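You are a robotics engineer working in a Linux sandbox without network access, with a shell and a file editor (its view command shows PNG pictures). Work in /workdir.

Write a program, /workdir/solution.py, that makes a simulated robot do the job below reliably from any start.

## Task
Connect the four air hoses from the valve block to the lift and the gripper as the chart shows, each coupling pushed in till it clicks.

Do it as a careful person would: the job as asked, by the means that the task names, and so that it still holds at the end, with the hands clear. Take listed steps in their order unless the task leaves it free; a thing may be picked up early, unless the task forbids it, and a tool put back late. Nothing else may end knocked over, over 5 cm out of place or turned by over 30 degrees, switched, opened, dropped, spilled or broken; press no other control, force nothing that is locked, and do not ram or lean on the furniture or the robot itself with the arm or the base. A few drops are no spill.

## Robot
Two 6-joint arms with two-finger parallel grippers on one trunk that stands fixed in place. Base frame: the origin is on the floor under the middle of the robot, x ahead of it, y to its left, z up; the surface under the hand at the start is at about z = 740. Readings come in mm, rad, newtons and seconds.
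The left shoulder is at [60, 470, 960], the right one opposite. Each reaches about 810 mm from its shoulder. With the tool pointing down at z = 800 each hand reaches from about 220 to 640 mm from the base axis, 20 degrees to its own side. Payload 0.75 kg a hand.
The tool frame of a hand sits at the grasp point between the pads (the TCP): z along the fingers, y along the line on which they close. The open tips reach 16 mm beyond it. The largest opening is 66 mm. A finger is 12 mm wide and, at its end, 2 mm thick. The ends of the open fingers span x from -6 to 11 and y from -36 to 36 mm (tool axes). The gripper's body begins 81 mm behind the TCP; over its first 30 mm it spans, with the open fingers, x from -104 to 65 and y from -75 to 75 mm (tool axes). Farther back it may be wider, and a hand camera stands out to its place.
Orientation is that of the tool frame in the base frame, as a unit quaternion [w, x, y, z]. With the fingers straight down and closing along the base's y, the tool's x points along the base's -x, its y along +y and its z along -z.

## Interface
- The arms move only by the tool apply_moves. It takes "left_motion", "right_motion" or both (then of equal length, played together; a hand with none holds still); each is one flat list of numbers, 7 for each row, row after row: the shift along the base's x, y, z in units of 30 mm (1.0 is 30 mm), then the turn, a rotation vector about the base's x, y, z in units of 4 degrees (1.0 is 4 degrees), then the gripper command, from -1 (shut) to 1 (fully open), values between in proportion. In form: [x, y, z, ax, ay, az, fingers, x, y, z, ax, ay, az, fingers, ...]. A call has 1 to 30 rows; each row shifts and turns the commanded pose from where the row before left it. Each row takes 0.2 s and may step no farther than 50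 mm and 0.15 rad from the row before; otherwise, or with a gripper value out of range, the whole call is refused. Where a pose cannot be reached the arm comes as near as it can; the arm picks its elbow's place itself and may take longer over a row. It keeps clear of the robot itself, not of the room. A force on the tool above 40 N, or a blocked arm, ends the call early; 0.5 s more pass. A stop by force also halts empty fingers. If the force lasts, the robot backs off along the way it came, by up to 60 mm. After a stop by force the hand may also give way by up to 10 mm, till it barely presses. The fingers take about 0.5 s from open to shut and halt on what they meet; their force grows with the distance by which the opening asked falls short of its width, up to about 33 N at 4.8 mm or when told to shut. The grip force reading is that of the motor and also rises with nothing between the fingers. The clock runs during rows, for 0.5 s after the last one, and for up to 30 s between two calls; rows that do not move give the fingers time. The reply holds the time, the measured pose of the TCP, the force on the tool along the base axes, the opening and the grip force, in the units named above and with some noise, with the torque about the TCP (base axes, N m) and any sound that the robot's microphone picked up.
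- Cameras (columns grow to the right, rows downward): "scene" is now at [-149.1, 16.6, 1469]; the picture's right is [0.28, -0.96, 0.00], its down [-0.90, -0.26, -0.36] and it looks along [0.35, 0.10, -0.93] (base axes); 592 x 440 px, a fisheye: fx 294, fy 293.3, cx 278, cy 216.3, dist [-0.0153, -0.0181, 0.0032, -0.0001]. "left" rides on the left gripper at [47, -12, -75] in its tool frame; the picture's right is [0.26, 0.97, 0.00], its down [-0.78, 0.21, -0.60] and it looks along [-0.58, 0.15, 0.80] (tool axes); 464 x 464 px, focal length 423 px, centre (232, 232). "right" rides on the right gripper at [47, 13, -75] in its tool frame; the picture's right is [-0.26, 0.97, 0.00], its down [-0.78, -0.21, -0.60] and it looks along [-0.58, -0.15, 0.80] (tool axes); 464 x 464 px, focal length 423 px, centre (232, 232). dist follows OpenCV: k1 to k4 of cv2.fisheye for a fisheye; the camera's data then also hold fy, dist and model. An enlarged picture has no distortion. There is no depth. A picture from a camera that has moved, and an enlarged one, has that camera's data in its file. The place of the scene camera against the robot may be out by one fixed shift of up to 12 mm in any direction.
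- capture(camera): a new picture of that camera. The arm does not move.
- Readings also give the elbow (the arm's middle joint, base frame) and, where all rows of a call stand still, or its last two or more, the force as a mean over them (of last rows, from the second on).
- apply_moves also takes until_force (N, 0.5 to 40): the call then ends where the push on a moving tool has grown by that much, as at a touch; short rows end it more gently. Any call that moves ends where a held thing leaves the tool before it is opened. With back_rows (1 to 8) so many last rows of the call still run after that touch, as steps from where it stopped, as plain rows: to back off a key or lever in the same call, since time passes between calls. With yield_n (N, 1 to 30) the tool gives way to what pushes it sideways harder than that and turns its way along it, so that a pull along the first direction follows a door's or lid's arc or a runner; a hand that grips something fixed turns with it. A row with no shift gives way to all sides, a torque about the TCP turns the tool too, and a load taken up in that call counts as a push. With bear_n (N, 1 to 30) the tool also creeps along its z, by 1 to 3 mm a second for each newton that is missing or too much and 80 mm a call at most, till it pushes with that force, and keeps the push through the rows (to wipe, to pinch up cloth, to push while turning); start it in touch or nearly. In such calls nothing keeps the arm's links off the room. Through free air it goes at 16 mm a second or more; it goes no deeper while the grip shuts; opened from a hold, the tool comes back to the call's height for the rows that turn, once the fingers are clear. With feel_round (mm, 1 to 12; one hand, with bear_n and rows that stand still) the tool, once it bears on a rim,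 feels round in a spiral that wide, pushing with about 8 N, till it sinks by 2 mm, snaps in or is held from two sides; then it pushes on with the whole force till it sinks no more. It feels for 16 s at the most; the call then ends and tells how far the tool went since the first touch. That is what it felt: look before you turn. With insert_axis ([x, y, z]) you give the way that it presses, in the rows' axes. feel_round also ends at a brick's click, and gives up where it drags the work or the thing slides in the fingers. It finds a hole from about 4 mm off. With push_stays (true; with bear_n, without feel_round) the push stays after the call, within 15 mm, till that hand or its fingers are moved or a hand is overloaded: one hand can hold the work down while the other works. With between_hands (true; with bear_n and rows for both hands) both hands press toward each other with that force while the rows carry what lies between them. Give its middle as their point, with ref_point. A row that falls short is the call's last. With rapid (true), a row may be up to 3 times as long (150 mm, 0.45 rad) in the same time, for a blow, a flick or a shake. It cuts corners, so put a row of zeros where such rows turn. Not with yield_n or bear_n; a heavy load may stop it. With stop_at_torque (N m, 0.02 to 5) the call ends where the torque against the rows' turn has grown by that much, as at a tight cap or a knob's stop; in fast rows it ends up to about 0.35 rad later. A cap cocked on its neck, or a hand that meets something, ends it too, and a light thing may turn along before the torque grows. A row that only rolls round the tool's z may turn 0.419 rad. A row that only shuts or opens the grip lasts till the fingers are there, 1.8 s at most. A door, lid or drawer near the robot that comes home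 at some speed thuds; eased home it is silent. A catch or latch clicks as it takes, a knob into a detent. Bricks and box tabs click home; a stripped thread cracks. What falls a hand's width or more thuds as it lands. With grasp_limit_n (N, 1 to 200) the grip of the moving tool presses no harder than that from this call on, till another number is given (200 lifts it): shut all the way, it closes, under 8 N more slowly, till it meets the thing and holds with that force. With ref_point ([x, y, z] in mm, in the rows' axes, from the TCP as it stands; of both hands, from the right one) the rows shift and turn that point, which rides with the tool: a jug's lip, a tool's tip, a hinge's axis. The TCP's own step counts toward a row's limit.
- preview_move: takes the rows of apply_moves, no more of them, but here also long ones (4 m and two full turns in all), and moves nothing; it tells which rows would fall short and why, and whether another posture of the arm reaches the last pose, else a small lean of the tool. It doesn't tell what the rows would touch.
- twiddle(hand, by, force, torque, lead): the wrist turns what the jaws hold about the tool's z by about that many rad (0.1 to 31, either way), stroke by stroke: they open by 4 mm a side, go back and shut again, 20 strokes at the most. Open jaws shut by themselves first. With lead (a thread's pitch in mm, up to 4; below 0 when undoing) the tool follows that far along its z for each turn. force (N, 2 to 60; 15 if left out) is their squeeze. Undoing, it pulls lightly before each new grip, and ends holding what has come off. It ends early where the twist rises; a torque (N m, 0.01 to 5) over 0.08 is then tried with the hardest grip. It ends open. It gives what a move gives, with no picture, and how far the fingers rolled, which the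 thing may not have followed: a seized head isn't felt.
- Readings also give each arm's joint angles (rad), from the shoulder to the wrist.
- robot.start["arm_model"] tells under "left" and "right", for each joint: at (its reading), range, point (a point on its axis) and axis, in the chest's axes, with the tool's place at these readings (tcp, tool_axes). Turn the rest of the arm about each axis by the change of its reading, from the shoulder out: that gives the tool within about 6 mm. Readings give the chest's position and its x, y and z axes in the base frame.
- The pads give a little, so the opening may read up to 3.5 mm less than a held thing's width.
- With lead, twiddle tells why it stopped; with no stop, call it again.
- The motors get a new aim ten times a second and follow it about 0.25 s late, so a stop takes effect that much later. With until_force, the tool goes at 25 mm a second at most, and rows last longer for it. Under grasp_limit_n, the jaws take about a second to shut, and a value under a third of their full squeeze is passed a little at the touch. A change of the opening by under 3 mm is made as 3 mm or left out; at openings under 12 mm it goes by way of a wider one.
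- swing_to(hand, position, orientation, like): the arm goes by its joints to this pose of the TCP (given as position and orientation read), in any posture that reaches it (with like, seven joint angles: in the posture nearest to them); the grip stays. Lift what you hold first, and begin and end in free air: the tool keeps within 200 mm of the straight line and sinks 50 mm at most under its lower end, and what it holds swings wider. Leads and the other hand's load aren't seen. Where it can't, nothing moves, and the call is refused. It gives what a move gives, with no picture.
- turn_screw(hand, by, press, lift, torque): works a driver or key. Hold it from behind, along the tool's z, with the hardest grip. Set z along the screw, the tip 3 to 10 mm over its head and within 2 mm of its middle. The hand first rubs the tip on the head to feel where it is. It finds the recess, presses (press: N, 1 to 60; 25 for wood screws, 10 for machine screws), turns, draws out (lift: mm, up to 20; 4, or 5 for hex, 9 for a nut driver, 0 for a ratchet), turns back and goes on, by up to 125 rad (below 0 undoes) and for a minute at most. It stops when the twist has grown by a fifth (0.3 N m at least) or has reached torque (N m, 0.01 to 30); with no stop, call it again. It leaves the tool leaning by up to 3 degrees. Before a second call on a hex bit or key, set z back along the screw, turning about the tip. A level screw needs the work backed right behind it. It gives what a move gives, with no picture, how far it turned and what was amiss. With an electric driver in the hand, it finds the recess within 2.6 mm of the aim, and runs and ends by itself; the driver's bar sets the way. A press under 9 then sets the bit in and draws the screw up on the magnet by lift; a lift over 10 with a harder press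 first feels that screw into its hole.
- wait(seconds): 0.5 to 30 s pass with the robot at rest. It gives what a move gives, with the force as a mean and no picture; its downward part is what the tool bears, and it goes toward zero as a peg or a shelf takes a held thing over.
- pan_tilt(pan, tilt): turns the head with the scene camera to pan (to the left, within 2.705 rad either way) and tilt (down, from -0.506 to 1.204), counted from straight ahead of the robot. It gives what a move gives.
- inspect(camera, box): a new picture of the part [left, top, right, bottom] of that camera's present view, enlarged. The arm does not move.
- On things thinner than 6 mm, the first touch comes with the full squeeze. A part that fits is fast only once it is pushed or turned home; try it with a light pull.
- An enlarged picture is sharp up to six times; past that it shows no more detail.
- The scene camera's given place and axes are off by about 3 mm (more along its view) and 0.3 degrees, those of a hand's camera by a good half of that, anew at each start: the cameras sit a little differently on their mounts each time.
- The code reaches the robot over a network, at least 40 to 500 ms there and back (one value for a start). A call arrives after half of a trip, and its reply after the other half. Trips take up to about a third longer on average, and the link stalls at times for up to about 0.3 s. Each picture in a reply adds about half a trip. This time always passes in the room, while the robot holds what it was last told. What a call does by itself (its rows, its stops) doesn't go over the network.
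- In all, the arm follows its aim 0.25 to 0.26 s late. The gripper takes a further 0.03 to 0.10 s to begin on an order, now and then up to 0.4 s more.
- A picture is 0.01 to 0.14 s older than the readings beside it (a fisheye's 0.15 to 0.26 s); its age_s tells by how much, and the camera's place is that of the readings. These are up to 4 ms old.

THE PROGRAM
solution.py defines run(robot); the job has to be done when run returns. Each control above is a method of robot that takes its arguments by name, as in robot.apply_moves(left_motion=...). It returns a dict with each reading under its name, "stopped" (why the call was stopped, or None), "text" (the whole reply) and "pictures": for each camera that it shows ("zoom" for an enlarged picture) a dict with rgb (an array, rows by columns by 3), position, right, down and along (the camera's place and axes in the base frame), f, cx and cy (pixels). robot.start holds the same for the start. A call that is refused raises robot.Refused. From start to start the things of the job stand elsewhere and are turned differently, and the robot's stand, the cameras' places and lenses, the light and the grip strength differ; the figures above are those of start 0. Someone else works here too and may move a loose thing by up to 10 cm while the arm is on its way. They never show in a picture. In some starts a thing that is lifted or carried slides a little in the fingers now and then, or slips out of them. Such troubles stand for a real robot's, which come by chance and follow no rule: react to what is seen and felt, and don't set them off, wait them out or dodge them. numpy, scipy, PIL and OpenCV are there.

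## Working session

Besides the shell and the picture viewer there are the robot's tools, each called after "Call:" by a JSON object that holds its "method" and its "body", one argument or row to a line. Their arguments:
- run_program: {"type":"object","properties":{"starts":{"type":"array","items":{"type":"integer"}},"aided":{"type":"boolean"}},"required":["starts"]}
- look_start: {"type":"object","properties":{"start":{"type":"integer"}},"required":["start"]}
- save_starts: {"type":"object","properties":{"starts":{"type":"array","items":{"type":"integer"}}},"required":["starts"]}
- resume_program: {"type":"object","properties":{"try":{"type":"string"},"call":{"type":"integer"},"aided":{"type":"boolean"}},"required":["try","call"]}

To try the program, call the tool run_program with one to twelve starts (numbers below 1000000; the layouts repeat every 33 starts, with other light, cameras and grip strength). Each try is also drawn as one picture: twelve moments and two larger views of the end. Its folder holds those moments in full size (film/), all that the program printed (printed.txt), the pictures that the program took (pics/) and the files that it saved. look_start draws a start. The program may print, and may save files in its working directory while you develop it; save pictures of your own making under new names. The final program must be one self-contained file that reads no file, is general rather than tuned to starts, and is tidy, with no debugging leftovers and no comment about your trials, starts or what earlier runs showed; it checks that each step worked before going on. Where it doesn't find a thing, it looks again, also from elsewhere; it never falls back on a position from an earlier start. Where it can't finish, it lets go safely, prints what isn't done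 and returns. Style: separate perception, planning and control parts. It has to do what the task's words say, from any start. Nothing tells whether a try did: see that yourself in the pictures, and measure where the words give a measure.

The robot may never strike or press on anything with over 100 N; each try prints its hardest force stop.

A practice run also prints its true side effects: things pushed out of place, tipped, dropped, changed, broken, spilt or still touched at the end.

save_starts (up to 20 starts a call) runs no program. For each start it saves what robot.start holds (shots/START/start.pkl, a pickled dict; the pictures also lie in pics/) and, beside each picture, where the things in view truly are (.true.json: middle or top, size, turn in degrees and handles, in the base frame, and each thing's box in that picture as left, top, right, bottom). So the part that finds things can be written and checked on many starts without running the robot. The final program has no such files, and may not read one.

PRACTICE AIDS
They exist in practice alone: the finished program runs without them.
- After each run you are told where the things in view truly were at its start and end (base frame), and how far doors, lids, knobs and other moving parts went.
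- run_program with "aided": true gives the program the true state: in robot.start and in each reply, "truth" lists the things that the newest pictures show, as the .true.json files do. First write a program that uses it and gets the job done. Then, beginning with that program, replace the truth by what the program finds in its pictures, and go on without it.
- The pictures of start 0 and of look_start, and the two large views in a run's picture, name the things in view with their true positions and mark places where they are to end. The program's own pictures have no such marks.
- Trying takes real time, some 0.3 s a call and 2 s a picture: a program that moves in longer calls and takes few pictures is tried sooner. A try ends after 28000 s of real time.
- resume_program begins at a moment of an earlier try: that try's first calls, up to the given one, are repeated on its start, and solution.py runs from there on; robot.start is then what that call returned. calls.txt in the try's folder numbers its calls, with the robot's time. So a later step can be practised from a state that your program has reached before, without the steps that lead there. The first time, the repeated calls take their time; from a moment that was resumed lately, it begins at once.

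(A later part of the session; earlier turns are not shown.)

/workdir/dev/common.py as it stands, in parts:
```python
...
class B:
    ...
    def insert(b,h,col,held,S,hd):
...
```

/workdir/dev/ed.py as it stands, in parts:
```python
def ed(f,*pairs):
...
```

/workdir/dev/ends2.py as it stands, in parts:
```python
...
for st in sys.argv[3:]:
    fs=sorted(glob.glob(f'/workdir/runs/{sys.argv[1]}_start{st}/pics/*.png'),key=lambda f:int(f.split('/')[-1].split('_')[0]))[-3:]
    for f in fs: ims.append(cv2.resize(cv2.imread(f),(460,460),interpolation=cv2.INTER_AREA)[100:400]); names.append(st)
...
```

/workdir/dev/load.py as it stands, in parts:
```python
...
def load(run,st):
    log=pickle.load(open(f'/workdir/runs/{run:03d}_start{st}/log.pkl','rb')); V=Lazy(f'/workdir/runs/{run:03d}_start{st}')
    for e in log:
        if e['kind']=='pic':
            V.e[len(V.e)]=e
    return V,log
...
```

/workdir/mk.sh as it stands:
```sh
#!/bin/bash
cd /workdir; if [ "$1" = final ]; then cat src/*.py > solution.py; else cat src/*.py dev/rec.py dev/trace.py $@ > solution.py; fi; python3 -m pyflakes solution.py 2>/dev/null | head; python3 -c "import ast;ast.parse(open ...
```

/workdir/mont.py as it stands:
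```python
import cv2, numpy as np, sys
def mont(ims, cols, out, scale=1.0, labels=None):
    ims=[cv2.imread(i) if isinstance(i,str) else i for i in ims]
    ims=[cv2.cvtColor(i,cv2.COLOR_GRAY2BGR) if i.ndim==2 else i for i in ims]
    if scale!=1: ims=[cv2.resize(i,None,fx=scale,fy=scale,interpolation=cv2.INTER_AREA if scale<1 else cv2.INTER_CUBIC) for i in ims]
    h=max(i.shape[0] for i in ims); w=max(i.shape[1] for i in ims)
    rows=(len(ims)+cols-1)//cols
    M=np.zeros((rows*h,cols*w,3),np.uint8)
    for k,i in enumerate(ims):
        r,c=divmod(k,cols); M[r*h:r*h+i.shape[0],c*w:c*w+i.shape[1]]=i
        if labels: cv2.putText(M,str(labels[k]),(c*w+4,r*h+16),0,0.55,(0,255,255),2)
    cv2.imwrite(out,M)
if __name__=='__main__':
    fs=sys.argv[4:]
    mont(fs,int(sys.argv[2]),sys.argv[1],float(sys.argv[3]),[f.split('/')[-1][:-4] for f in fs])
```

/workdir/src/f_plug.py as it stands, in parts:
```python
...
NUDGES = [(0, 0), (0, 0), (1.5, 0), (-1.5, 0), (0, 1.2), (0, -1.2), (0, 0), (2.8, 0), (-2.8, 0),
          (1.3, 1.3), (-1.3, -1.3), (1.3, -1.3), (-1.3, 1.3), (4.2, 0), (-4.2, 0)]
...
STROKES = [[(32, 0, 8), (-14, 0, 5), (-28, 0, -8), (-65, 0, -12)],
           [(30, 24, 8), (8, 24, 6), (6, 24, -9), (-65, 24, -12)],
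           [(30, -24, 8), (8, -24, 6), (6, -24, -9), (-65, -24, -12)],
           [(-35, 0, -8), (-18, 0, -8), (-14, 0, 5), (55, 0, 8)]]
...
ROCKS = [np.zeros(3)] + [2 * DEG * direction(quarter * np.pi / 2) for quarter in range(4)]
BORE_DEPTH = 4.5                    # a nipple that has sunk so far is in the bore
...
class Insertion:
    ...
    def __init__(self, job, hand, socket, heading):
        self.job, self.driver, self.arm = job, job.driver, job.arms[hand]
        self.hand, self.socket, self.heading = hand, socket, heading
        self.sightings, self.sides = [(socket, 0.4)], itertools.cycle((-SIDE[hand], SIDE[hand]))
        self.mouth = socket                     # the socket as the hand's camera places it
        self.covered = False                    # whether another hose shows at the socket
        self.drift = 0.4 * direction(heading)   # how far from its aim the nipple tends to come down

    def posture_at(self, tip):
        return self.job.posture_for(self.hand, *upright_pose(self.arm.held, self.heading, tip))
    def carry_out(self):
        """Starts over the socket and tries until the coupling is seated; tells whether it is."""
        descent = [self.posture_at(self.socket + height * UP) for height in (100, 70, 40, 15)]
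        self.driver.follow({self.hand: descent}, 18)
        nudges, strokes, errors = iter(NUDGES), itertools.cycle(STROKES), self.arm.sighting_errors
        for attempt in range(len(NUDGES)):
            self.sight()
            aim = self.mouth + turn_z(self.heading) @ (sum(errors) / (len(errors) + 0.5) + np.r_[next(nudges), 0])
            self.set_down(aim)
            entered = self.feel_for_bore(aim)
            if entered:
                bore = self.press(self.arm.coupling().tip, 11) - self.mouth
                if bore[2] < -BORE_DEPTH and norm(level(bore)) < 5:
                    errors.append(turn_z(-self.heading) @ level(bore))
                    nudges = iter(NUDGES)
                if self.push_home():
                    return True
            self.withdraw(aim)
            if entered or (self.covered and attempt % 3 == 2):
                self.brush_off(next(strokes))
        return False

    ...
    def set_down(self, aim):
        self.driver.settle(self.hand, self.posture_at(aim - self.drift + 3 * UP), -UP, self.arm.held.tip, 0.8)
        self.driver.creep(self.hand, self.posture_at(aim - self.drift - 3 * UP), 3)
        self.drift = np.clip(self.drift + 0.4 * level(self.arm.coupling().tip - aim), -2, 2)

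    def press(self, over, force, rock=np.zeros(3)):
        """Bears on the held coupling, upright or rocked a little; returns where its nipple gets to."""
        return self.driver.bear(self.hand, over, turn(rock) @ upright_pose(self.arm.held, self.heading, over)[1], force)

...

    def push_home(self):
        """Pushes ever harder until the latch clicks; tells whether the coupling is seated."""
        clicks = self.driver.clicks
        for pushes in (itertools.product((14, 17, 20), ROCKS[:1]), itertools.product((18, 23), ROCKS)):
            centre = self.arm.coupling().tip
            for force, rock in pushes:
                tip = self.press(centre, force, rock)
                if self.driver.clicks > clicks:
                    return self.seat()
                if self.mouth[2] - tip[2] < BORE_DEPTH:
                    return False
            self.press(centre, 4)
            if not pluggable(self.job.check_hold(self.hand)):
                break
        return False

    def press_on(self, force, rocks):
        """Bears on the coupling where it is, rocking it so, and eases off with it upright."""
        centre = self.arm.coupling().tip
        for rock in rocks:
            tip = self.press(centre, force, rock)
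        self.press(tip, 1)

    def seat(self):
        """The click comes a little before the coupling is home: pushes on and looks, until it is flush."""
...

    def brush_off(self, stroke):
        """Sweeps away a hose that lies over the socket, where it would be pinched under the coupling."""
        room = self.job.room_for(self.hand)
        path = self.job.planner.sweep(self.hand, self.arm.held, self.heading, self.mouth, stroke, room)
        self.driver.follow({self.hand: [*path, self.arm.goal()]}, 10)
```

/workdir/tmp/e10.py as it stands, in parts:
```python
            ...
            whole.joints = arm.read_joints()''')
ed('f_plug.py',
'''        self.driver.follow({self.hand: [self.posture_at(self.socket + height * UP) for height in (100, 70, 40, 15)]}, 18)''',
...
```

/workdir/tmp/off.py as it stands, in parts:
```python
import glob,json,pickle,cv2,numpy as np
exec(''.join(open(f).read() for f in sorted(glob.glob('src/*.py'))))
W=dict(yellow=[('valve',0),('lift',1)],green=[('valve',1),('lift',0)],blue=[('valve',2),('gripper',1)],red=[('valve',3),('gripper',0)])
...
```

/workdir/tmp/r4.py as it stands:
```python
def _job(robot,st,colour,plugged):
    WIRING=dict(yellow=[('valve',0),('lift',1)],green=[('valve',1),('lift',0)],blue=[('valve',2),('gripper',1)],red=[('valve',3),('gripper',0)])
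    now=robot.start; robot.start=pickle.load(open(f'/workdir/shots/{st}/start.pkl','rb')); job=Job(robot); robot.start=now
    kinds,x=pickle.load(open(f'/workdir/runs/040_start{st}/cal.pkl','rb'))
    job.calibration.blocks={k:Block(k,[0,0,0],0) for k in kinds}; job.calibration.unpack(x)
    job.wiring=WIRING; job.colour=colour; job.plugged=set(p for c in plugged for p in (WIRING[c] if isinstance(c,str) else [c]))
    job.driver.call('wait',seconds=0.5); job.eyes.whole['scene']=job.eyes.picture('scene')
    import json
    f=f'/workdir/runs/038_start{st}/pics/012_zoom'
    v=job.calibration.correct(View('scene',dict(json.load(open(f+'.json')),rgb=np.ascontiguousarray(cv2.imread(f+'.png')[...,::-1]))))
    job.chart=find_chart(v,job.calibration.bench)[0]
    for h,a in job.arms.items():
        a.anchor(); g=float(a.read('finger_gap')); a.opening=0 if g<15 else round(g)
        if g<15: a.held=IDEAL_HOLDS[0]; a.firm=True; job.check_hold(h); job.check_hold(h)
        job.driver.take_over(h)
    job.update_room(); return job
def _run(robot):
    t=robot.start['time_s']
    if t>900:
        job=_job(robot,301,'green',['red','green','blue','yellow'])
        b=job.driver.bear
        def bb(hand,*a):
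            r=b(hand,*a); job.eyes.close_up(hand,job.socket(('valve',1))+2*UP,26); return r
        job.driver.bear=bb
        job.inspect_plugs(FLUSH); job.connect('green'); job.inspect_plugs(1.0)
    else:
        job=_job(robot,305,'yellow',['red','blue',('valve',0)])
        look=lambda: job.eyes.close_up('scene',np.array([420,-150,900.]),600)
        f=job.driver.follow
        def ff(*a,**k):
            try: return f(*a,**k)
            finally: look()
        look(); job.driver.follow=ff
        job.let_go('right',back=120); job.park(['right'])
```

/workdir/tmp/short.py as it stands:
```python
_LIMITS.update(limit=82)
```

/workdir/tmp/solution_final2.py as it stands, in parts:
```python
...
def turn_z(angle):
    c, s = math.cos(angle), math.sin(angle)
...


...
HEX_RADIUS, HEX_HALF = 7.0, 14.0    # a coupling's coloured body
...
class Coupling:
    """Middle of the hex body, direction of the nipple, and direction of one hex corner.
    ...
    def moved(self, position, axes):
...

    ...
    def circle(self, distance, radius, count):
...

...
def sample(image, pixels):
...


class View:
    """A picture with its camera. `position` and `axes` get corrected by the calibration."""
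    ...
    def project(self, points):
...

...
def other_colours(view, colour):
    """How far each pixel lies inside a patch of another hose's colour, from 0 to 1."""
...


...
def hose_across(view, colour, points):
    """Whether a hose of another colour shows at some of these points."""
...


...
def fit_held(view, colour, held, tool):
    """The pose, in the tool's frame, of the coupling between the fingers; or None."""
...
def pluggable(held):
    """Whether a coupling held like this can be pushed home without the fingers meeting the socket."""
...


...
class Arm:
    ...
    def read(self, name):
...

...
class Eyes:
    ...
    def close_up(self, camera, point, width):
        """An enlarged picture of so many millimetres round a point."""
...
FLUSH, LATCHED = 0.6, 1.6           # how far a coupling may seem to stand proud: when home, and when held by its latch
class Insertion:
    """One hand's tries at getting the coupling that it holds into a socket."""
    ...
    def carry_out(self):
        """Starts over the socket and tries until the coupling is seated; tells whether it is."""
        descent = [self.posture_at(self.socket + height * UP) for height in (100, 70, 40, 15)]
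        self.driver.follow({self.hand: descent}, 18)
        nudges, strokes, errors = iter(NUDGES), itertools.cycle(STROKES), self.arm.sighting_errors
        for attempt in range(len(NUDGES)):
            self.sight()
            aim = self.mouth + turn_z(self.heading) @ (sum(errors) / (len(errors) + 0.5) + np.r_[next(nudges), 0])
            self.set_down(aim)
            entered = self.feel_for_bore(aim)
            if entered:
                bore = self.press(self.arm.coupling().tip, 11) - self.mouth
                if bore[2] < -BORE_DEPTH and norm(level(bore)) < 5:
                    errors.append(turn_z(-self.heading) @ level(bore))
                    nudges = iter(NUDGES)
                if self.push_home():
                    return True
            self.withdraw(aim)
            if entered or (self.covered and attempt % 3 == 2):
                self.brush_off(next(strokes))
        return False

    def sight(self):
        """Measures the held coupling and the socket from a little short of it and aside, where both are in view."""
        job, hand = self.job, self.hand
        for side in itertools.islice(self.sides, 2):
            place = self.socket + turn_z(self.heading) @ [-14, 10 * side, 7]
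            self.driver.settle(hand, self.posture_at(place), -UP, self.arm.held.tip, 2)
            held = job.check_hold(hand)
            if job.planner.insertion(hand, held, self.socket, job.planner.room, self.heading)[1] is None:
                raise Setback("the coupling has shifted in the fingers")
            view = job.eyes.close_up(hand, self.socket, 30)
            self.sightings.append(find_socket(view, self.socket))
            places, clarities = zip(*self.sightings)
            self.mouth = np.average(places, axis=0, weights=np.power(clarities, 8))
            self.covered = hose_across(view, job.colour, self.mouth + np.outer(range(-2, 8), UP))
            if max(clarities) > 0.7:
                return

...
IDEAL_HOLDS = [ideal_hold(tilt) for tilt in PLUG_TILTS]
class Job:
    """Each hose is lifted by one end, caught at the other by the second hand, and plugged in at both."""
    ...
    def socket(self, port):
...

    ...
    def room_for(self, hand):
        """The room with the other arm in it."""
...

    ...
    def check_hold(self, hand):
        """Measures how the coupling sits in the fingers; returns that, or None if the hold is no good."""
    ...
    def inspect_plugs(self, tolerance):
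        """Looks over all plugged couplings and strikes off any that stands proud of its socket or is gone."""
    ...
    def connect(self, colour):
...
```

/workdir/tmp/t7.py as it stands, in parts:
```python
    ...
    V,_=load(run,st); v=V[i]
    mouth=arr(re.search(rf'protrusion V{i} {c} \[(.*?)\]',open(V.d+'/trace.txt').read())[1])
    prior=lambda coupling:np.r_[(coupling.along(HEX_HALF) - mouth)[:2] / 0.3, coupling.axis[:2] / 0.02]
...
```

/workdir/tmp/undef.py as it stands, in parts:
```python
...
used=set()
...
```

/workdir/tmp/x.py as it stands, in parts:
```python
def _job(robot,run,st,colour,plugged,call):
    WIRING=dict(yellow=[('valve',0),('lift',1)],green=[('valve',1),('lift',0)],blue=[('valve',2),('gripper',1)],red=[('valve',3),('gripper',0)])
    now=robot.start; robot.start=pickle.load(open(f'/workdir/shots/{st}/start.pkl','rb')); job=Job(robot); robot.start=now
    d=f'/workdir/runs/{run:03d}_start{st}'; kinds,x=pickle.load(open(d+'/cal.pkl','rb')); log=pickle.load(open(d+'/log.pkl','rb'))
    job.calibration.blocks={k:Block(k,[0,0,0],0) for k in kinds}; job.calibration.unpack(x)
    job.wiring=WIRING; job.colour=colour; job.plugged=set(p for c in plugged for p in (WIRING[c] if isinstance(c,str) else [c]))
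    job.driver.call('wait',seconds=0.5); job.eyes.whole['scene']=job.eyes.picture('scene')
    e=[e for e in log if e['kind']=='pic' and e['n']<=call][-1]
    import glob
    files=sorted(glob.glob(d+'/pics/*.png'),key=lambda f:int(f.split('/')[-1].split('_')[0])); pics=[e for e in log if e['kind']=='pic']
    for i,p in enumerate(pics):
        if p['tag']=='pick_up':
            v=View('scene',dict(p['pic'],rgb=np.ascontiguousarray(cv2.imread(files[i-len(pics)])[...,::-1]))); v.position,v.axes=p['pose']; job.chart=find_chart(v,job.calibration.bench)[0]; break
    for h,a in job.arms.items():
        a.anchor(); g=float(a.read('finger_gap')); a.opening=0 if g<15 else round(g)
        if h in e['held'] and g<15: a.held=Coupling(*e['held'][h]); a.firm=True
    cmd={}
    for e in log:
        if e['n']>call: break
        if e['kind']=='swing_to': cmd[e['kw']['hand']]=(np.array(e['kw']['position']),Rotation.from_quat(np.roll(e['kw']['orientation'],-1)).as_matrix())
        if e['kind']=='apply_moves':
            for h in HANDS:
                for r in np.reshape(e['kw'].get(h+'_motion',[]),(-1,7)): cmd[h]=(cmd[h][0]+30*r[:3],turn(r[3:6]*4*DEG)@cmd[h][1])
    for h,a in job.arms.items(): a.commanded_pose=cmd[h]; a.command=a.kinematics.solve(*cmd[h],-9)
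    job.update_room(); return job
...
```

View /workdir/tmp/e1.png

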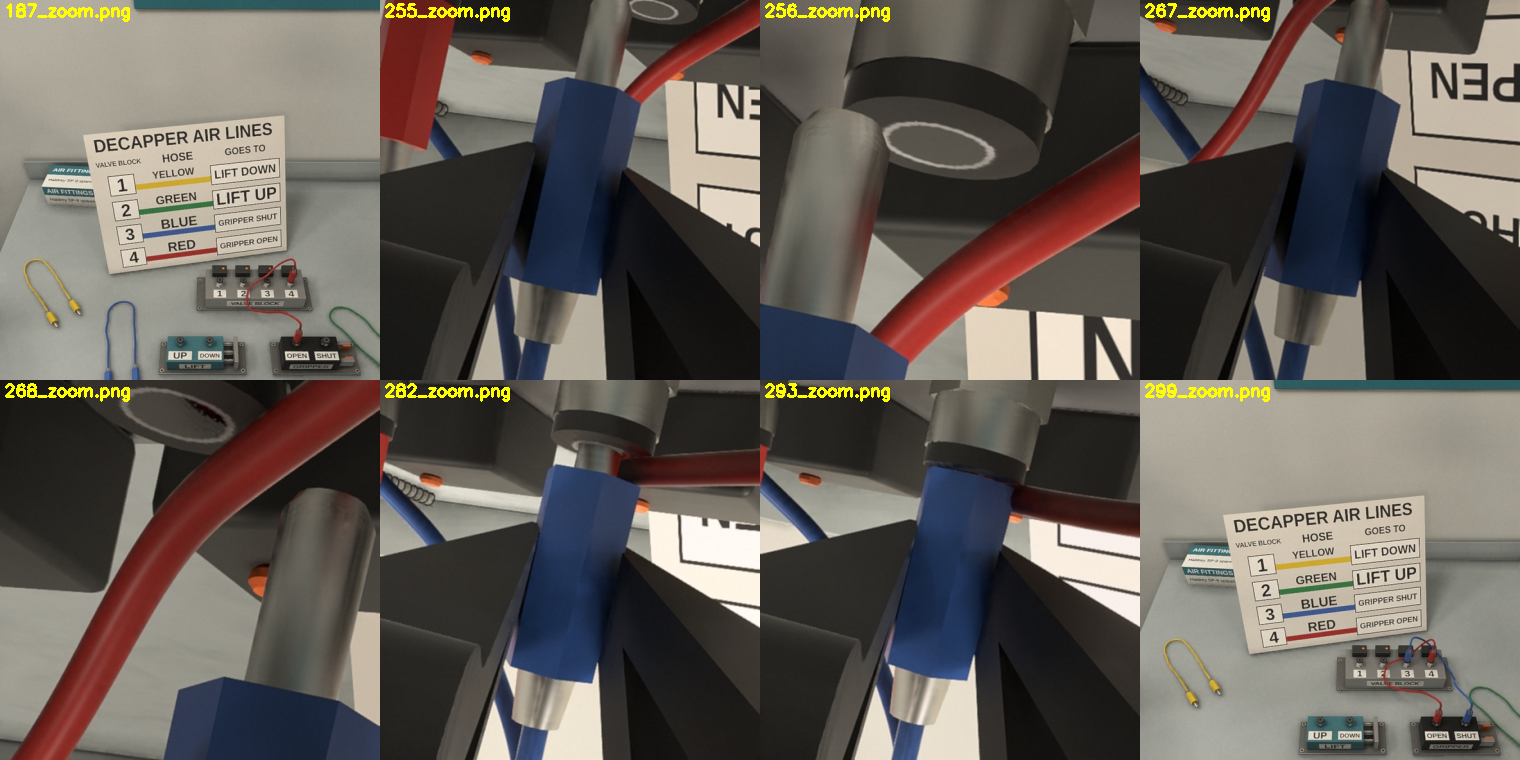

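```bash
cd /workdir && cat > tmp/gap.py <<'E'
import glob,json,pickle,cv2,numpy as np,sys
exec(''.join(open(f).read() for f in sorted(glob.glob('src/*.py'))))
sys.path.insert(0,'.')
from mont import mont
ims=[];names=[]
for d in sorted(glob.glob('runs/027_*')+glob.glob('runs/032_*')+glob.glob('runs/037_*')):
    L=[re.sub(' +',' ',l) for l in open(d+'/trace.txt') if ' ! ' not in l]
    log=pickle.load(open(d+'/log.pkl','rb')); pics=[e for e in log if e['kind']=='pic']
    files=sorted(glob.glob(d+'/pics/*.png'),key=lambda f:int(f.split('/')[-1].split('_')[0]))[-len(pics):]
    for i,l in enumerate(L):
        if 'check_hold' in l and ' bear 4 ' in L[i-1] and ' bear 20 ' in L[i-2]:
            k=int(l.split()[2][1:])-1; p=pics[k]
            v=View(p['c'],dict(p['pic'],rgb=np.ascontiguousarray(cv2.imread(files[k])[...,::-1]))); v.position,v.axes=p['pose']
            held=Coupling(*p['held'][p['c']]); held=fit_held(v,p['colour'],held,p['tool'][p['c']]) or held
            c=held.moved(*p['tool'][p['c']])
            pts=np.vstack([c.circle(HEX_HALF+s,HEX_RADIUS+1,24) for s in (1,2,3)])
            share=np.mean(sample(other_colours(v,p['colour']),v.project(pts))>0.9)
            j=next((j for j in range(i,len(L)) if 'push_home' in L[j] or 'SETBACK' in L[j]),i)
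            out=L[j].split()[-1][0]+str(sum(' bear ' in x for x in L[i:j]))
            im=cv2.imread(files[k]); px=v.project(pts)
            for q in px[24:48]: cv2.circle(im,tuple(np.int32(q)),1,(255,255,255),-1)
            m=np.int32(px.mean(0)); im=cv2.copyMakeBorder(im,200,200,200,200,0)[m[1]+130:m[1]+280,m[0]+90:m[0]+310]
            ims.append(cv2.resize(im,(176,120))); names.append(f"{d[-3:]} {share:.2f} {out}")
print(len(ims)); mont(ims,8,'tmp/e1.png',1,names)
E
python3 tmp/gap.py
```

```text
33
```

View /workdir/tmp/e1.png

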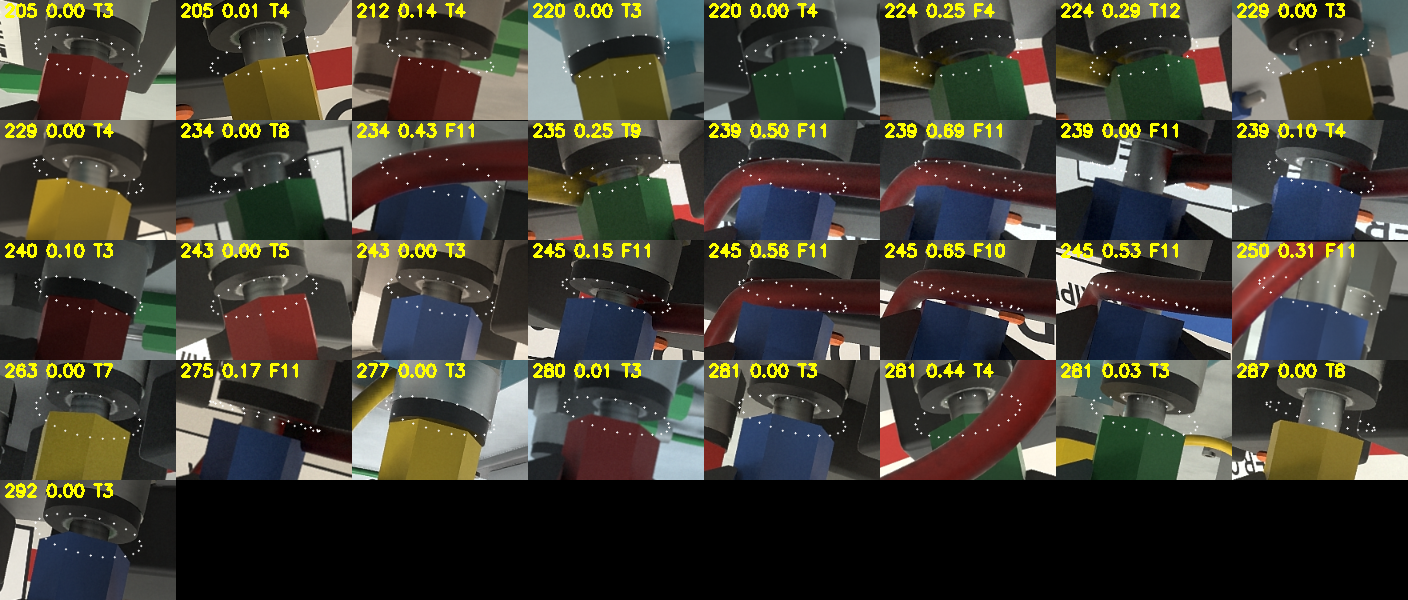

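```bash
cd /workdir && cp -r src tmp/src_045 && sed -i 's/for s in (1,2,3)\])/for s in (1,2,3)]+[c.circle(HEX_HALF+s,HEX_RADIUS+5,24) for s in (1,2,3)])/; s/^print(len(ims));/print(names);/' tmp/gap.py && python3 tmp/gap.py && python3 - <<'E'
import sys; sys.path.insert(0,'dev')
from ed import ed
ed('f_plug.py',
('''    def push_home(self):''','''    def press_on'''),
'''    def push_home(self):
        """Pushes ever harder until the latch clicks, unless a hose is in the way; tells whether it is seated."""
        for pushes in (itertools.product((14, 17, 20), ROCKS[:1]), itertools.product((18, 23), ROCKS)):
            centre = self.arm.coupling().tip
            for force, rock in [*pushes, (4, ROCKS[0])]:
                tip = self.press(centre, force, rock)
                if self.driver.clicks > self.earlier_clicks:
                    return self.seat()
                if self.mouth[2] - tip[2] < BORE_DEPTH:
                    return False
            if not pluggable(self.job.check_hold(self.hand)) or (self.sweeps < len(STROKES) and self.pinches_hose()):
                break
        return False

    def pinches_hose(self):
        """Whether another hose shows in the gap between the coupling's body and the socket."""
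        view, coupling = self.job.eyes.close_up(self.hand, self.mouth, 56), self.arm.coupling()
        gap = [coupling.circle(HEX_HALF + below, HEX_RADIUS + beside, 24) for below in (1, 2, 3) for beside in (1, 5)]
        return hose_across(view, self.job.colour, np.vstack(gap))

''',
'''        self.covered = False                    # whether another hose shows at the socket
''','''        self.covered = False                    # whether another hose shows at the socket
        self.sweeps = 0                         # how often the socket has been brushed
        self.earlier_clicks = 0                 # those heard before the present try
''',
'''        nudges, strokes, errors = iter(NUDGES), itertools.cycle(STROKES), self.arm.sighting_errors
''','''        nudges, errors = iter(NUDGES), self.arm.sighting_errors
''',
'''            self.set_down(aim)
''','''            self.set_down(aim)
            self.earlier_clicks = self.driver.clicks
''',
'self.brush_off(next(strokes))','self.brush_off()',
'def brush_off(self, stroke):','def brush_off(self):',
'''        room = self.job.room_for(self.hand)
        path''','''        stroke, room = STROKES[self.sweeps % len(STROKES)], self.job.room_for(self.hand)
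        self.sweeps += 1
        path''')
E
echo "_trace(Insertion,'pinches_hose',False,True); _trace(Insertion,'seat',False,True)" > /tmp/l; sed -i "/^_trace(Insertion,'push_home'/r /tmp/l" dev/trace.py
./mk.sh tmp/short.py && python3 tmp/undef.py
```

```text
['205 0.01 T3', '205 0.05 T4', '212 0.12 T4', '220 0.00 T3', '220 0.00 T4', '224 0.24 F4', '224 0.26 T12', '229 0.00 T3', '229 0.00 T4', '234 0.00 T8', '234 0.34 F11', '235 0.23 T9', '239 0.38 F11', '239 0.58 F11', '239 0.00 F11', '239 0.12 T4', '240 0.17 T3', '243 0.00 T5', '243 0.00 T3', '245 0.17 F11', '245 0.44 F11', '245 0.54 F10', '245 0.44 F11', '250 0.23 F11', '263 0.00 T7', '275 0.18 F11', '277 0.00 T3', '280 0.03 T3', '281 0.00 T3', '281 0.48 T4', '281 0.04 T3', '287 0.00 T8', '292 0.00 T3']
unused ['sys']
```

Call:
{"method": "save_starts", "body": {
  "starts": [337]
}}

```text
shots/337: start.pkl, pics/000_scene.true.json, pics/000_right.true.json, pics/000_left.true.json
```

Call:
{"method": "run_program", "body": {
  "starts": [337],
  "aided": true
}}

```text
start 337: the program ran to its end; ended at 87 s after 36 calls; force stops 0; side effects: none; picture: runs/047_start337/film.png
truly, at the start (base frame, mm): yellow hose middle [471.0, 380.0, 743.0]; yellow coupling middle [368.0, 336.0, 746.0], turned -54.0 degrees; yellow coupling middle [399.0, 294.0, 746.0], turned -54.0 degrees; green hose middle [338.0, -306.0, 743.0]; green coupling middle [233.0, -345.0, 746.0], turned -57.0 degrees; green coupling middle [262.0, -388.0, 746.0], turned -57.0 degrees; blue hose middle [341.0, 189.0, 743.0]; blue coupling middle [230.0, 199.0, 746.0], turned -82.0 degrees; blue coupling middle [237.0, 147.0, 746.0], turned -82.0 degrees; red hose middle [437.0, -495.0, 743.0]; red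 coupling middle [347.0, -427.0, 746.0], turned -114.0 degrees; red coupling middle [327.0, -475.0, 746.0], turned -114.0 degrees; hose chart middle [624.0, 46.0, 873.0], turned -80.0 degrees
truly, at the end (base frame, mm): yellow hose middle [471.0, 380.0, 743.0]; yellow coupling middle [368.0, 336.0, 746.0], turned -54.0 degrees; yellow coupling middle [399.0, 294.0, 746.0], turned -54.0 degrees; green hose middle [338.0, -306.0, 743.0]; green coupling middle [233.0, -345.0, 746.0], turned -57.0 degrees; green coupling middle [262.0, -388.0, 746.0], turned -57.0 degrees; blue hose middle [341.0, 189.0, 743.0]; blue coupling middle [230.0, 199.0, 746.0], turned -82.0 degrees; blue coupling middle [237.0, 147.0, 746.0], turned -82.0 degrees; red hose middle [437.0, -495.0, 743.0]; red coupling middle [347.0, -427.0, 746.0], turned -114.0 degrees; red coupling middle [327.0, -475.0, 746.0], turned -114.0 degrees
cut off by the development guard
```

```bash
cd /workdir && python3 - <<'E'
s=open('tmp/r4.py').read()
s=s[:s.index('def _run')].replace('040_start','047_start').replace('038_start','045_start')
s+='''def _run(robot):
    job=_job(robot,337,'blue',['red',('gripper',1)])
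    robot.limit=robot.start['time_s']+420
    job.connect('blue'); job.inspect_plugs(FLUSH)
'''
open('tmp/r5.py','w').write(s)
E
./mk.sh tmp/r5.py
```

```text
(no output)
```

Call:
{"method": "resume_program", "body": {
  "try": "045_start337",
  "call": 213,
  "aided": true
}}

```text
start 337: the program ran to its end; ended at 587 s after 35 calls; force stops 0; side effects: none; picture: runs/048_start337/film.png
truly, at the start (base frame, mm): yellow hose middle [471.0, 380.0, 743.0]; yellow coupling middle [368.0, 336.0, 746.0], turned -54.0 degrees; yellow coupling middle [399.0, 294.0, 746.0], turned -54.0 degrees; green hose middle [338.0, -306.0, 743.0]; green coupling middle [233.0, -345.0, 746.0], turned -57.0 degrees; green coupling middle [262.0, -388.0, 746.0], turned -57.0 degrees; blue hose middle [341.0, 189.0, 743.0]; blue coupling middle [230.0, 199.0, 746.0], turned -82.0 degrees; blue coupling middle [237.0, 147.0, 746.0], turned -82.0 degrees; red hose middle [437.0, -495.0, 743.0]; red coupling middle [347.0, -427.0, 746.0], turned -114.0 degrees; red coupling middle [327.0, -475.0, 746.0], turned -114.0 degrees; hose chart middle [624.0, 46.0, 873.0], turned -80.0 degrees
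truly, at the end (base frame, mm): yellow hose middle [471.0, 380.0, 743.0]; yellow coupling middle [368.0, 336.0, 746.0], turned -54.0 degrees; yellow coupling middle [399.0, 294.0, 746.0], turned -54.0 degrees; green hose middle [338.0, -306.0, 743.0]; green coupling middle [233.0, -345.0, 746.0], turned -57.0 degrees; green coupling middle [262.0, -388.0, 746.0], turned -57.0 degrees; blue hose middle [395.0, -191.0, 825.0]; blue coupling middle [434.0, -115.0, 808.0], turned -140.0 degrees; blue coupling middle [289.0, -214.0, 808.0], turned 41.0 degrees; red hose middle [383.0, -117.0, 818.0]; red coupling middle [434.0, -165.0, 808.0], turned -60.0 degrees; red coupling middle [289.0, -158.0, 808.0], turned 120.0 degrees
```

```bash
cd /workdir; d=$(ls -d runs/*_start337 | tail -1); grep -v "settle\|creep\|check_hold" $d/trace.txt | sed 's/rot\[[^]]*\]//; s/  */ /g' | cut -c1-120; python3 - $d <<'E'
import cv2,glob,sys
from mont import mont
fs=sorted(glob.glob(sys.argv[1]+'/pics/*.png'),key=lambda f:int(f.split('/')[-1].split('_')[0]))[-18:]
mont([cv2.resize(cv2.imread(f),(240,240),interpolation=cv2.INTER_AREA) for f in fs],6,'tmp/e1.png',1,[f.split('/')[-1][:3] for f in fs])
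E
```

```text
 6 520.8 p3 connect blue
 7 520.8 p4 plug left (valve 2) -1.35
 12 532.1 p6 find_socket V5 [ 430.6 -109.7 795.3] -> ([ 430.2 -112.3 795.5] ) [-0.4 -2.6 0.2]
 15 536.0 p8 find_socket V7 [ 430.6 -109.7 795.3] -> ([ 430.1 -112.7 795.6] ) [-0.5 -3. 0.3]
 21 551.5 p8 feel_begin
 22 553.2 p8 bear 4 d[ 0.7 -1. -1.8] F[-2. 1. 4.] gap12.2 clk0 T[434.0, -115.0, 818.0] 1 [793.0, 842.0]
 23 554.8 p8 bear 8 d[ 0.5 -1.2 -3.5] F[-1. 1. 8.] gap12.2 clk0 T[434.0, -115.0, 816.0] 1 [792.0, 841.0]
 23 554.8 p8 feel_for_bore True
 24 556.5 p8 bear 11 d[ 0.4 -0.8 -7.1] F[-4. 4. 13.] gap12.2 clk0 T[434.0, -115.0, 813.0] 1 [788.0, 837.0]
 25 558.1 p8 bear 14 d[ 0.7 -1.5 -8. ] F[-2. 1. 14.] gap11.9 clk0 T[434.0, -116.0, 812.0] 2 [787.0, 837.0]
 26 559.8 p8 bear 17 d[ 0.5 -1.4 -9.3] F[-2. 2. 16.] gap11.0 clk0 T[434.0, -116.0, 811.0] 2 [787.0, 836.0]
 27 561.4 p8 ! heard: snap
 27 561.4 p8 bear 20 d[ 0.6 -0.9 -13.5] F[ 0. -2. 17.] gap11.0 clk1 T[434.0, -115.0, 808.0] 1 [783.0, 832.0]
 28 563.1 p8 bear 15 d[ 0.9 -1.2 -13.6] F[-5. 7. 18.] gap11.0 clk1 T[434.0, -115.0, 808.0] 1 [783.0, 832.0]
 29 564.8 p8 bear 1 d[ 0.5 -0.9 -13.1] F[-5. 8. 6.] gap11.0 clk1 T[434.0, -115.0, 808.0] 1 [783.0, 832.0]
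 30 564.8 p9 protrusion V8 blue [ 430.2 -112.3 795.5] -> 0.44 
 30 564.8 p9 seat -> True 
 30 564.8 p9 push_home -> True 
 30 564.8 p9 let_go left
 31 567.1 p9 grip left 26.00 -> 26.10 miss[-1.4 -0. -3.1]
 33 585.7 p9 inspect_plugs 0.60
 35 585.7 p11 protrusion V10 blue [ 286.7 -209.7 795.3] -> -0.13 
 35 585.7 p11 protrusion V9 blue [ 430.6 -109.7 795.3] -> -0.07 
 35 585.7 p11 protrusion V9 red [ 431. -159.7 795.3] -> -0.35 
 35 585.7 p11 protrusion V10 red [ 286.2 -153.7 795.3] -> -0.23 
 35 585.7 p11 END cpu 4 wall 196 plugged 4
```

```bash
cd /workdir && cat >> tmp/r5.py <<'E'
_sd=Insertion.set_down; _pr=Insertion.press
def _sd2(s,aim):
    if not hasattr(s,'did'): s.did=1; aim+=turn_z(s.heading)@[-3,-3,0]
    _sd(s,aim)
def _pr2(s,over,force,rock=np.zeros(3)): return _pr(s,over,min(force,13) if s.sweeps==0 and force in (14,17,20) else force,rock)
Insertion.set_down=_sd2; Insertion.press=_pr2
E
./mk.sh tmp/r5.py
```

```text
(no output)
```

Call:
{"method": "resume_program", "body": {
  "try": "045_start337",
  "call": 213,
  "aided": true
}}

```text
start 337: the program ran to its end; ended at 629 s after 62 calls; force stops 0; side effects: none; picture: runs/049_start337/film.png
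truly, at the start (base frame, mm): yellow hose middle [471.0, 380.0, 743.0]; yellow coupling middle [368.0, 336.0, 746.0], turned -54.0 degrees; yellow coupling middle [399.0, 294.0, 746.0], turned -54.0 degrees; green hose middle [338.0, -306.0, 743.0]; green coupling middle [233.0, -345.0, 746.0], turned -57.0 degrees; green coupling middle [262.0, -388.0, 746.0], turned -57.0 degrees; blue hose middle [341.0, 189.0, 743.0]; blue coupling middle [230.0, 199.0, 746.0], turned -82.0 degrees; blue coupling middle [237.0, 147.0, 746.0], turned -82.0 degrees; red hose middle [437.0, -495.0, 743.0]; red coupling middle [347.0, -427.0, 746.0], turned -114.0 degrees; red coupling middle [327.0, -475.0, 746.0], turned -114.0 degrees; hose chart middle [624.0, 46.0, 873.0], turned -80.0 degrees
truly, at the end (base frame, mm): yellow hose middle [471.0, 380.0, 743.0]; yellow coupling middle [368.0, 336.0, 746.0], turned -54.0 degrees; green hose middle [338.0, -306.0, 743.0]; green coupling middle [233.0, -345.0, 746.0], turned -57.0 degrees; green coupling middle [262.0, -388.0, 746.0], turned -57.0 degrees; blue hose middle [395.0, -190.0, 823.0]; blue coupling middle [434.0, -115.0, 808.0], turned -138.0 degrees; blue coupling middle [289.0, -214.0, 808.0], turned 41.0 degrees; red hose middle [383.0, -117.0, 817.0]; red coupling middle [434.0, -165.0, 808.0], turned -60.0 degrees; red coupling middle [289.0, -158.0, 808.0], turned 120.0 degrees
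```

```bash
cd /workdir; d=$(ls -d runs/*_start337 | tail -1); grep -v "settle\|creep\|check_hold" $d/trace.txt | sed 's/rot\[[^]]*\]//; s/  */ /g' | cut -c1-100; python3 - $d <<'E'
import cv2,glob,sys
from mont import mont
fs=sorted(glob.glob(sys.argv[1]+'/pics/*.png'),key=lambda f:int(f.split('/')[-1].split('_')[0]))[-18:]
mont([cv2.resize(cv2.imread(f),(240,240),interpolation=cv2.INTER_AREA) for f in fs],6,'tmp/e1.png',1,[f.split('/')[-1][:3] for f in fs])
E
```

```text
 6 520.8 p3 connect blue
 7 520.8 p4 plug left (valve 2) -1.35
 12 532.0 p6 find_socket V5 [ 430.6 -109.7 795.3] -> ([ 430.7 -113.2 795.3] ) [ 0.1 -3.4 0. ]
 16 538.3 p8 find_socket V7 [ 430.6 -109.7 795.3] -> ([ 430.4 -115.8 794.6] ) [-0.1 -6.1 -0.7]
 18 544.0 p8 feel_begin
 19 545.9 p8 bear 4 d[ 1.4 -1.3 1.3] F[-1. 2. 5.] gap12.2 clk0 T[432.0, -115.0, 820.0] 0 [796.0, 845
 20 547.6 p8 bear 8 d[ 1.6 -1.5 1.2] F[-0. -0. 7.] gap12.2 clk0 T[432.0, -115.0, 820.0] 0 [796.0, 84
 21 549.2 p8 bear 11 d[ 1.7 -1.7 1.1] F[-1. 1. 11.] gap12.2 clk0 T[432.0, -115.0, 820.0] 0 [796.0, 8
 22 550.9 p8 bear 4 d[ 1.8 -1.7 1.2] F[-1. 1. 7.] gap12.2 clk0 T[432.0, -115.0, 820.0] 0 [796.0, 845
 22 550.9 p8 feel_for_bore False
 22 550.9 p8 withdraw [ 427. -111.3 795.1]
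 23 552.5 p8 bear 0 d[ 1.4 -1.5 1.7] F[-1. 1. 0.] gap12.2 clk0 T[432.0, -115.0, 821.0] 0 [796.0, 845
 27 557.2 p10 find_socket V9 [ 430.6 -109.7 795.3] -> ([ 430.8 -113.3 795.1] ) [ 0.3 -3.6 -0.2]
 30 561.2 p12 find_socket V11 [ 430.6 -109.7 795.3] -> ([ 430.3 -113.1 795.3] ) [-0.2 -3.3 -0. ]
 36 576.8 p12 feel_begin
 37 578.5 p12 bear 4 d[-0.1 0.4 -2. ] F[-4. 4. 6.] gap12.2 clk0 T[434.0, -115.0, 817.0] 1 [793.0, 84
 38 580.1 p12 bear 8 d[ 0. 0. -5.5] F[-2. 1. 8.] gap12.2 clk0 T[434.0, -115.0, 814.0] 1 [789.0, 838.
 38 580.1 p12 feel_for_bore True
 39 581.8 p12 bear 11 d[ 0.4 -0.4 -7. ] F[-2. 1. 12.] gap11.9 clk0 T[434.0, -116.0, 813.0] 2 [788.0,
 40 583.4 p12 bear 13 d[ 0.5 -0.7 -7.3] F[-3. 3. 15.] gap11.9 clk0 T[434.0, -116.0, 812.0] 2 [788.0,
 41 585.1 p12 bear 13 d[ 0.5 -0.7 -7.3] F[-4. 4. 15.] gap11.9 clk0 T[434.0, -116.0, 812.0] 2 [787.0,
 42 586.7 p12 bear 13 d[ 0.5 -0.8 -7.4] F[-3. 4. 15.] gap11.9 clk0 T[434.0, -116.0, 812.0] 3 [787.0,
 43 588.3 p12 bear 4 d[ 0.2 -1.1 -7.2] F[-3. 5. 8.] gap11.9 clk0 T[434.0, -116.0, 812.0] 3 [787.0, 8
 45 588.3 p14 pinches_hose -> False 
 46 591.4 p14 bear 18 d[ 0.4 -1. -8.1] F[-0. -2. 17.] gap11.0 clk0 T[434.0, -116.0, 812.0] 2 [787.0,
 47 593.1 p14 ! heard: snap
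 47 593.1 p14 bear 18 d[ -0.3 1.1 -12.7] F[ 0. -3. 15.] gap11.0 clk1 T[434.0, -115.0, 808.0] 1 [783.
 48 594.7 p14 bear 15 d[ 0.5 -0.4 -12.7] F[-5. 8. 19.] gap11.0 clk1 T[434.0, -115.0, 807.0] 0 [783.0
 49 596.4 p14 bear 1 d[ -0. -0.4 -12.5] F[-5. 9. 6.] gap11.0 clk1 T[434.0, -115.0, 807.0] 0 [783.0, 
 50 596.4 p15 protrusion V14 blue [ 430.6 -113.4 795.1] -> 0.74 
 51 598.7 p15 bear 19 d[ 1.3 -0.6 -12.8] F[-3. 5. 22.] gap11.0 clk1 T[434.0, -115.0, 807.0] 1 [783.0
 52 600.3 p15 bear 19 d[ 0.7 -0.6 -13. ] F[-2. 2. 19.] gap11.0 clk1 T[434.0, -115.0, 807.0] 0 [783.0
 53 602.0 p15 bear 19 d[ 0. -0.4 -12.9] F[-3. 2. 20.] gap11.0 clk1 T[434.0, -115.0, 808.0] 1 [783.0,
 54 603.6 p15 bear 19 d[ 0.4 -0.4 -13.1] F[-4. 4. 21.] gap11.0 clk1 T[434.0, -116.0, 808.0] 2 [783.0
 55 605.2 p15 bear 19 d[ 0.9 -0.7 -13. ] F[-5. 7. 22.] gap11.0 clk1 T[434.0, -116.0, 808.0] 1 [783.0
 56 606.8 p15 bear 1 d[ 0.5 -0.8 -12.7] F[-6. 11. 8.] gap11.0 clk1 T[434.0, -115.0, 808.0] 1 [783.0,
 57 606.8 p16 protrusion V15 blue [ 430.6 -113.4 795.1] -> 0.79 
 57 606.8 p16 seat -> True 
 57 606.8 p16 push_home -> True 
 57 606.8 p16 let_go left
 58 609.2 p16 grip left 26.00 -> 26.10 miss[-0.5 1.4 -5.2]
 60 628.0 p16 inspect_plugs 0.60
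 62 628.0 p18 protrusion V16 blue [ 286.7 -209.7 795.3] -> -0.11 
 62 628.0 p18 protrusion V17 blue [ 430.6 -109.7 795.3] -> -0.05 
 62 628.0 p18 protrusion V17 red [ 431. -159.7 795.3] -> -0.35 
 62 628.0 p18 protrusion V16 red [ 286.2 -153.7 795.3] -> -0.22 
 62 628.0 p18 END cpu 6 wall 285 plugged 4
```

View /workdir/tmp/e1.png

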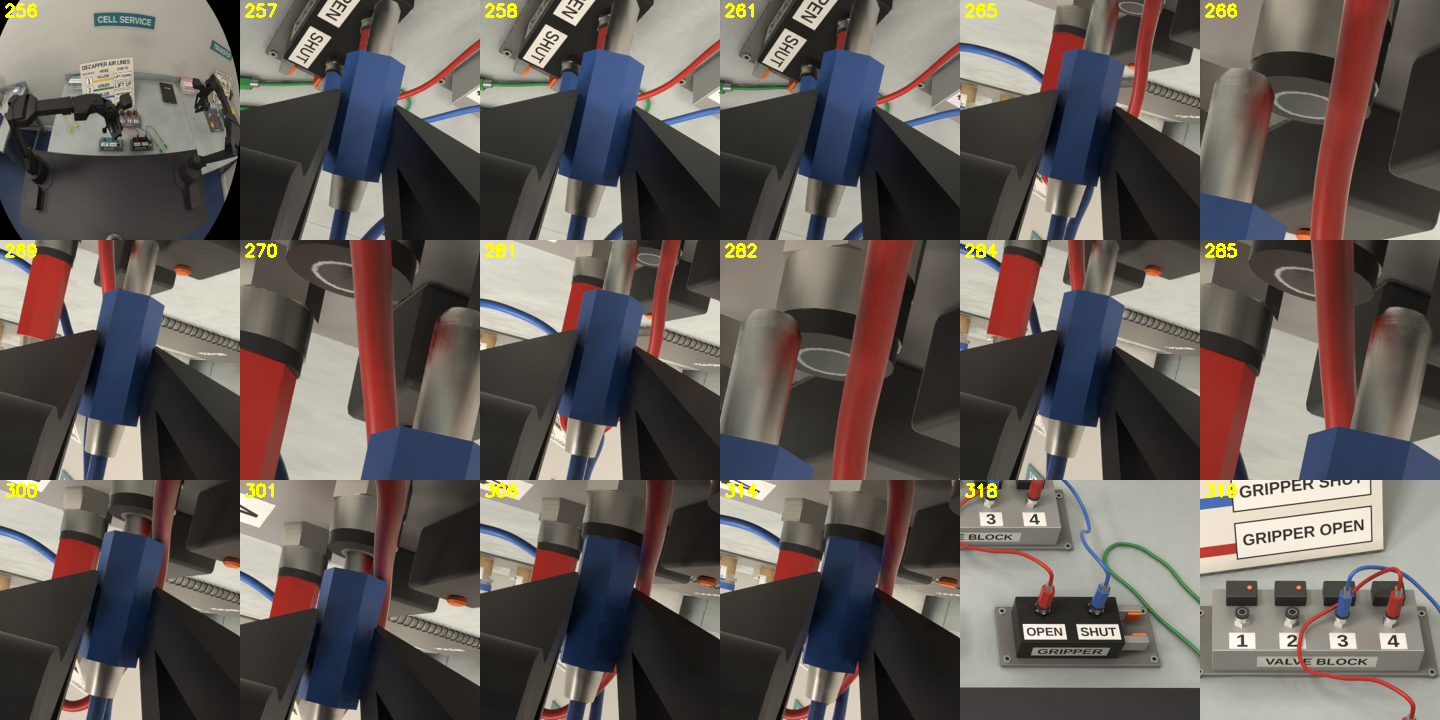

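```bash
cd /workdir && cat > tmp/off2.py <<'E'
import glob,json,pickle,cv2,numpy as np
exec(''.join(open(f).read() for f in sorted(glob.glob('src/*.py'))))
for run,st,n,colour,hand in ((45,337,282,'blue','left'),(38,301,228,'green','right'),(38,301,268,'green','right')):
    class R: start=pickle.load(open(f'shots/{st}/start.pkl','rb'))
    job=Job(R); f=f'runs/{run:03d}_start{st}/pics/{n}_zoom'
    v=View(hand,dict(json.load(open(f+'.json')),rgb=np.ascontiguousarray(cv2.imread(f+'.png')[...,::-1])))
    place,mount=job.eyes.mounts[hand]; A=v.read_axes@mount.T; tool=(v.read_position-A@place,A)
    c=fit_held(v,colour,IDEAL_HOLDS[0],tool).moved(*tool)
    gap=np.vstack([c.circle(HEX_HALF + below, HEX_RADIUS + beside, 24) for below in (1, 2, 3) for beside in (1, 5)])
    print(st,n,hose_across(v,colour,gap),np.mean(sample(other_colours(v,colour),v.project(gap))>0.9))
E
python3 tmp/off2.py
```

```text
337 282 True 0.2222222222222222
301 228 True 0.22916666666666666
301 268 True 0.3541666666666667
```

```bash
cd /workdir && ./mk.sh final && python3 tmp/undef.py && python3 -c "import solution" && awk 'length>120' solution.py | wc -l && sed -n '/^class Insertion/,/def sight/p;/def brush_off/,$p' src/f_plug.py; cp solution.py tmp/solution_final3.py; md5sum solution.py
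```

```text
unused ['run']
0
class Insertion:
    """One hand's tries at getting the coupling that it holds into a socket."""

    def __init__(self, job, hand, socket, heading):
        self.job, self.driver, self.arm = job, job.driver, job.arms[hand]
        self.hand, self.socket, self.heading = hand, socket, heading
        self.sightings, self.sides = [(socket, 0.4)], itertools.cycle((-SIDE[hand], SIDE[hand]))
        self.mouth = socket                     # the socket as the hand's camera places it
        self.covered = False                    # whether another hose shows at the socket
        self.sweeps = 0                         # how often the socket has been brushed
        self.earlier_clicks = 0                 # those heard before the present try
        self.drift = 0.4 * direction(heading)   # how far from its aim the nipple tends to come down

    def posture_at(self, tip):
        return self.job.posture_for(self.hand, *upright_pose(self.arm.held, self.heading, tip))

    def carry_out(self):
        """Starts over the socket and tries until the coupling is seated; tells whether it is."""
        descent = [self.posture_at(self.socket + height * UP) for height in (100, 70, 40, 15)]
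        self.driver.follow({self.hand: descent}, 18)
        nudges, errors = iter(NUDGES), self.arm.sighting_errors
        for attempt in range(len(NUDGES)):
            self.sight()
            aim = self.mouth + turn_z(self.heading) @ (sum(errors) / (len(errors) + 0.5) + np.r_[next(nudges), 0])
            self.set_down(aim)
            self.earlier_clicks = self.driver.clicks
            entered = self.feel_for_bore(aim)
            if entered:
                bore = self.press(self.arm.coupling().tip, 11) - self.mouth
                if bore[2] < -BORE_DEPTH and norm(level(bore)) < 5:
                    errors.append(turn_z(-self.heading) @ level(bore))
                    nudges = iter(NUDGES)
                if self.push_home():
                    return True
            self.withdraw(aim)
            if entered or (self.covered and attempt % 3 == 2):
                self.brush_off()
        return False

    def sight(self):
    def brush_off(self):
        """Sweeps away a hose that lies over the socket, where it would be pinched under the coupling."""
        stroke, room = STROKES[self.sweeps % len(STROKES)], self.job.room_for(self.hand)
        self.sweeps += 1
        path = self.job.planner.sweep(self.hand, self.arm.held, self.heading, self.mouth, stroke, room)
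        self.driver.follow({self.hand: [*path, self.arm.goal()]}, 10)
6eaf99786dd864c3002ec50ad11f0e11  solution.py
```

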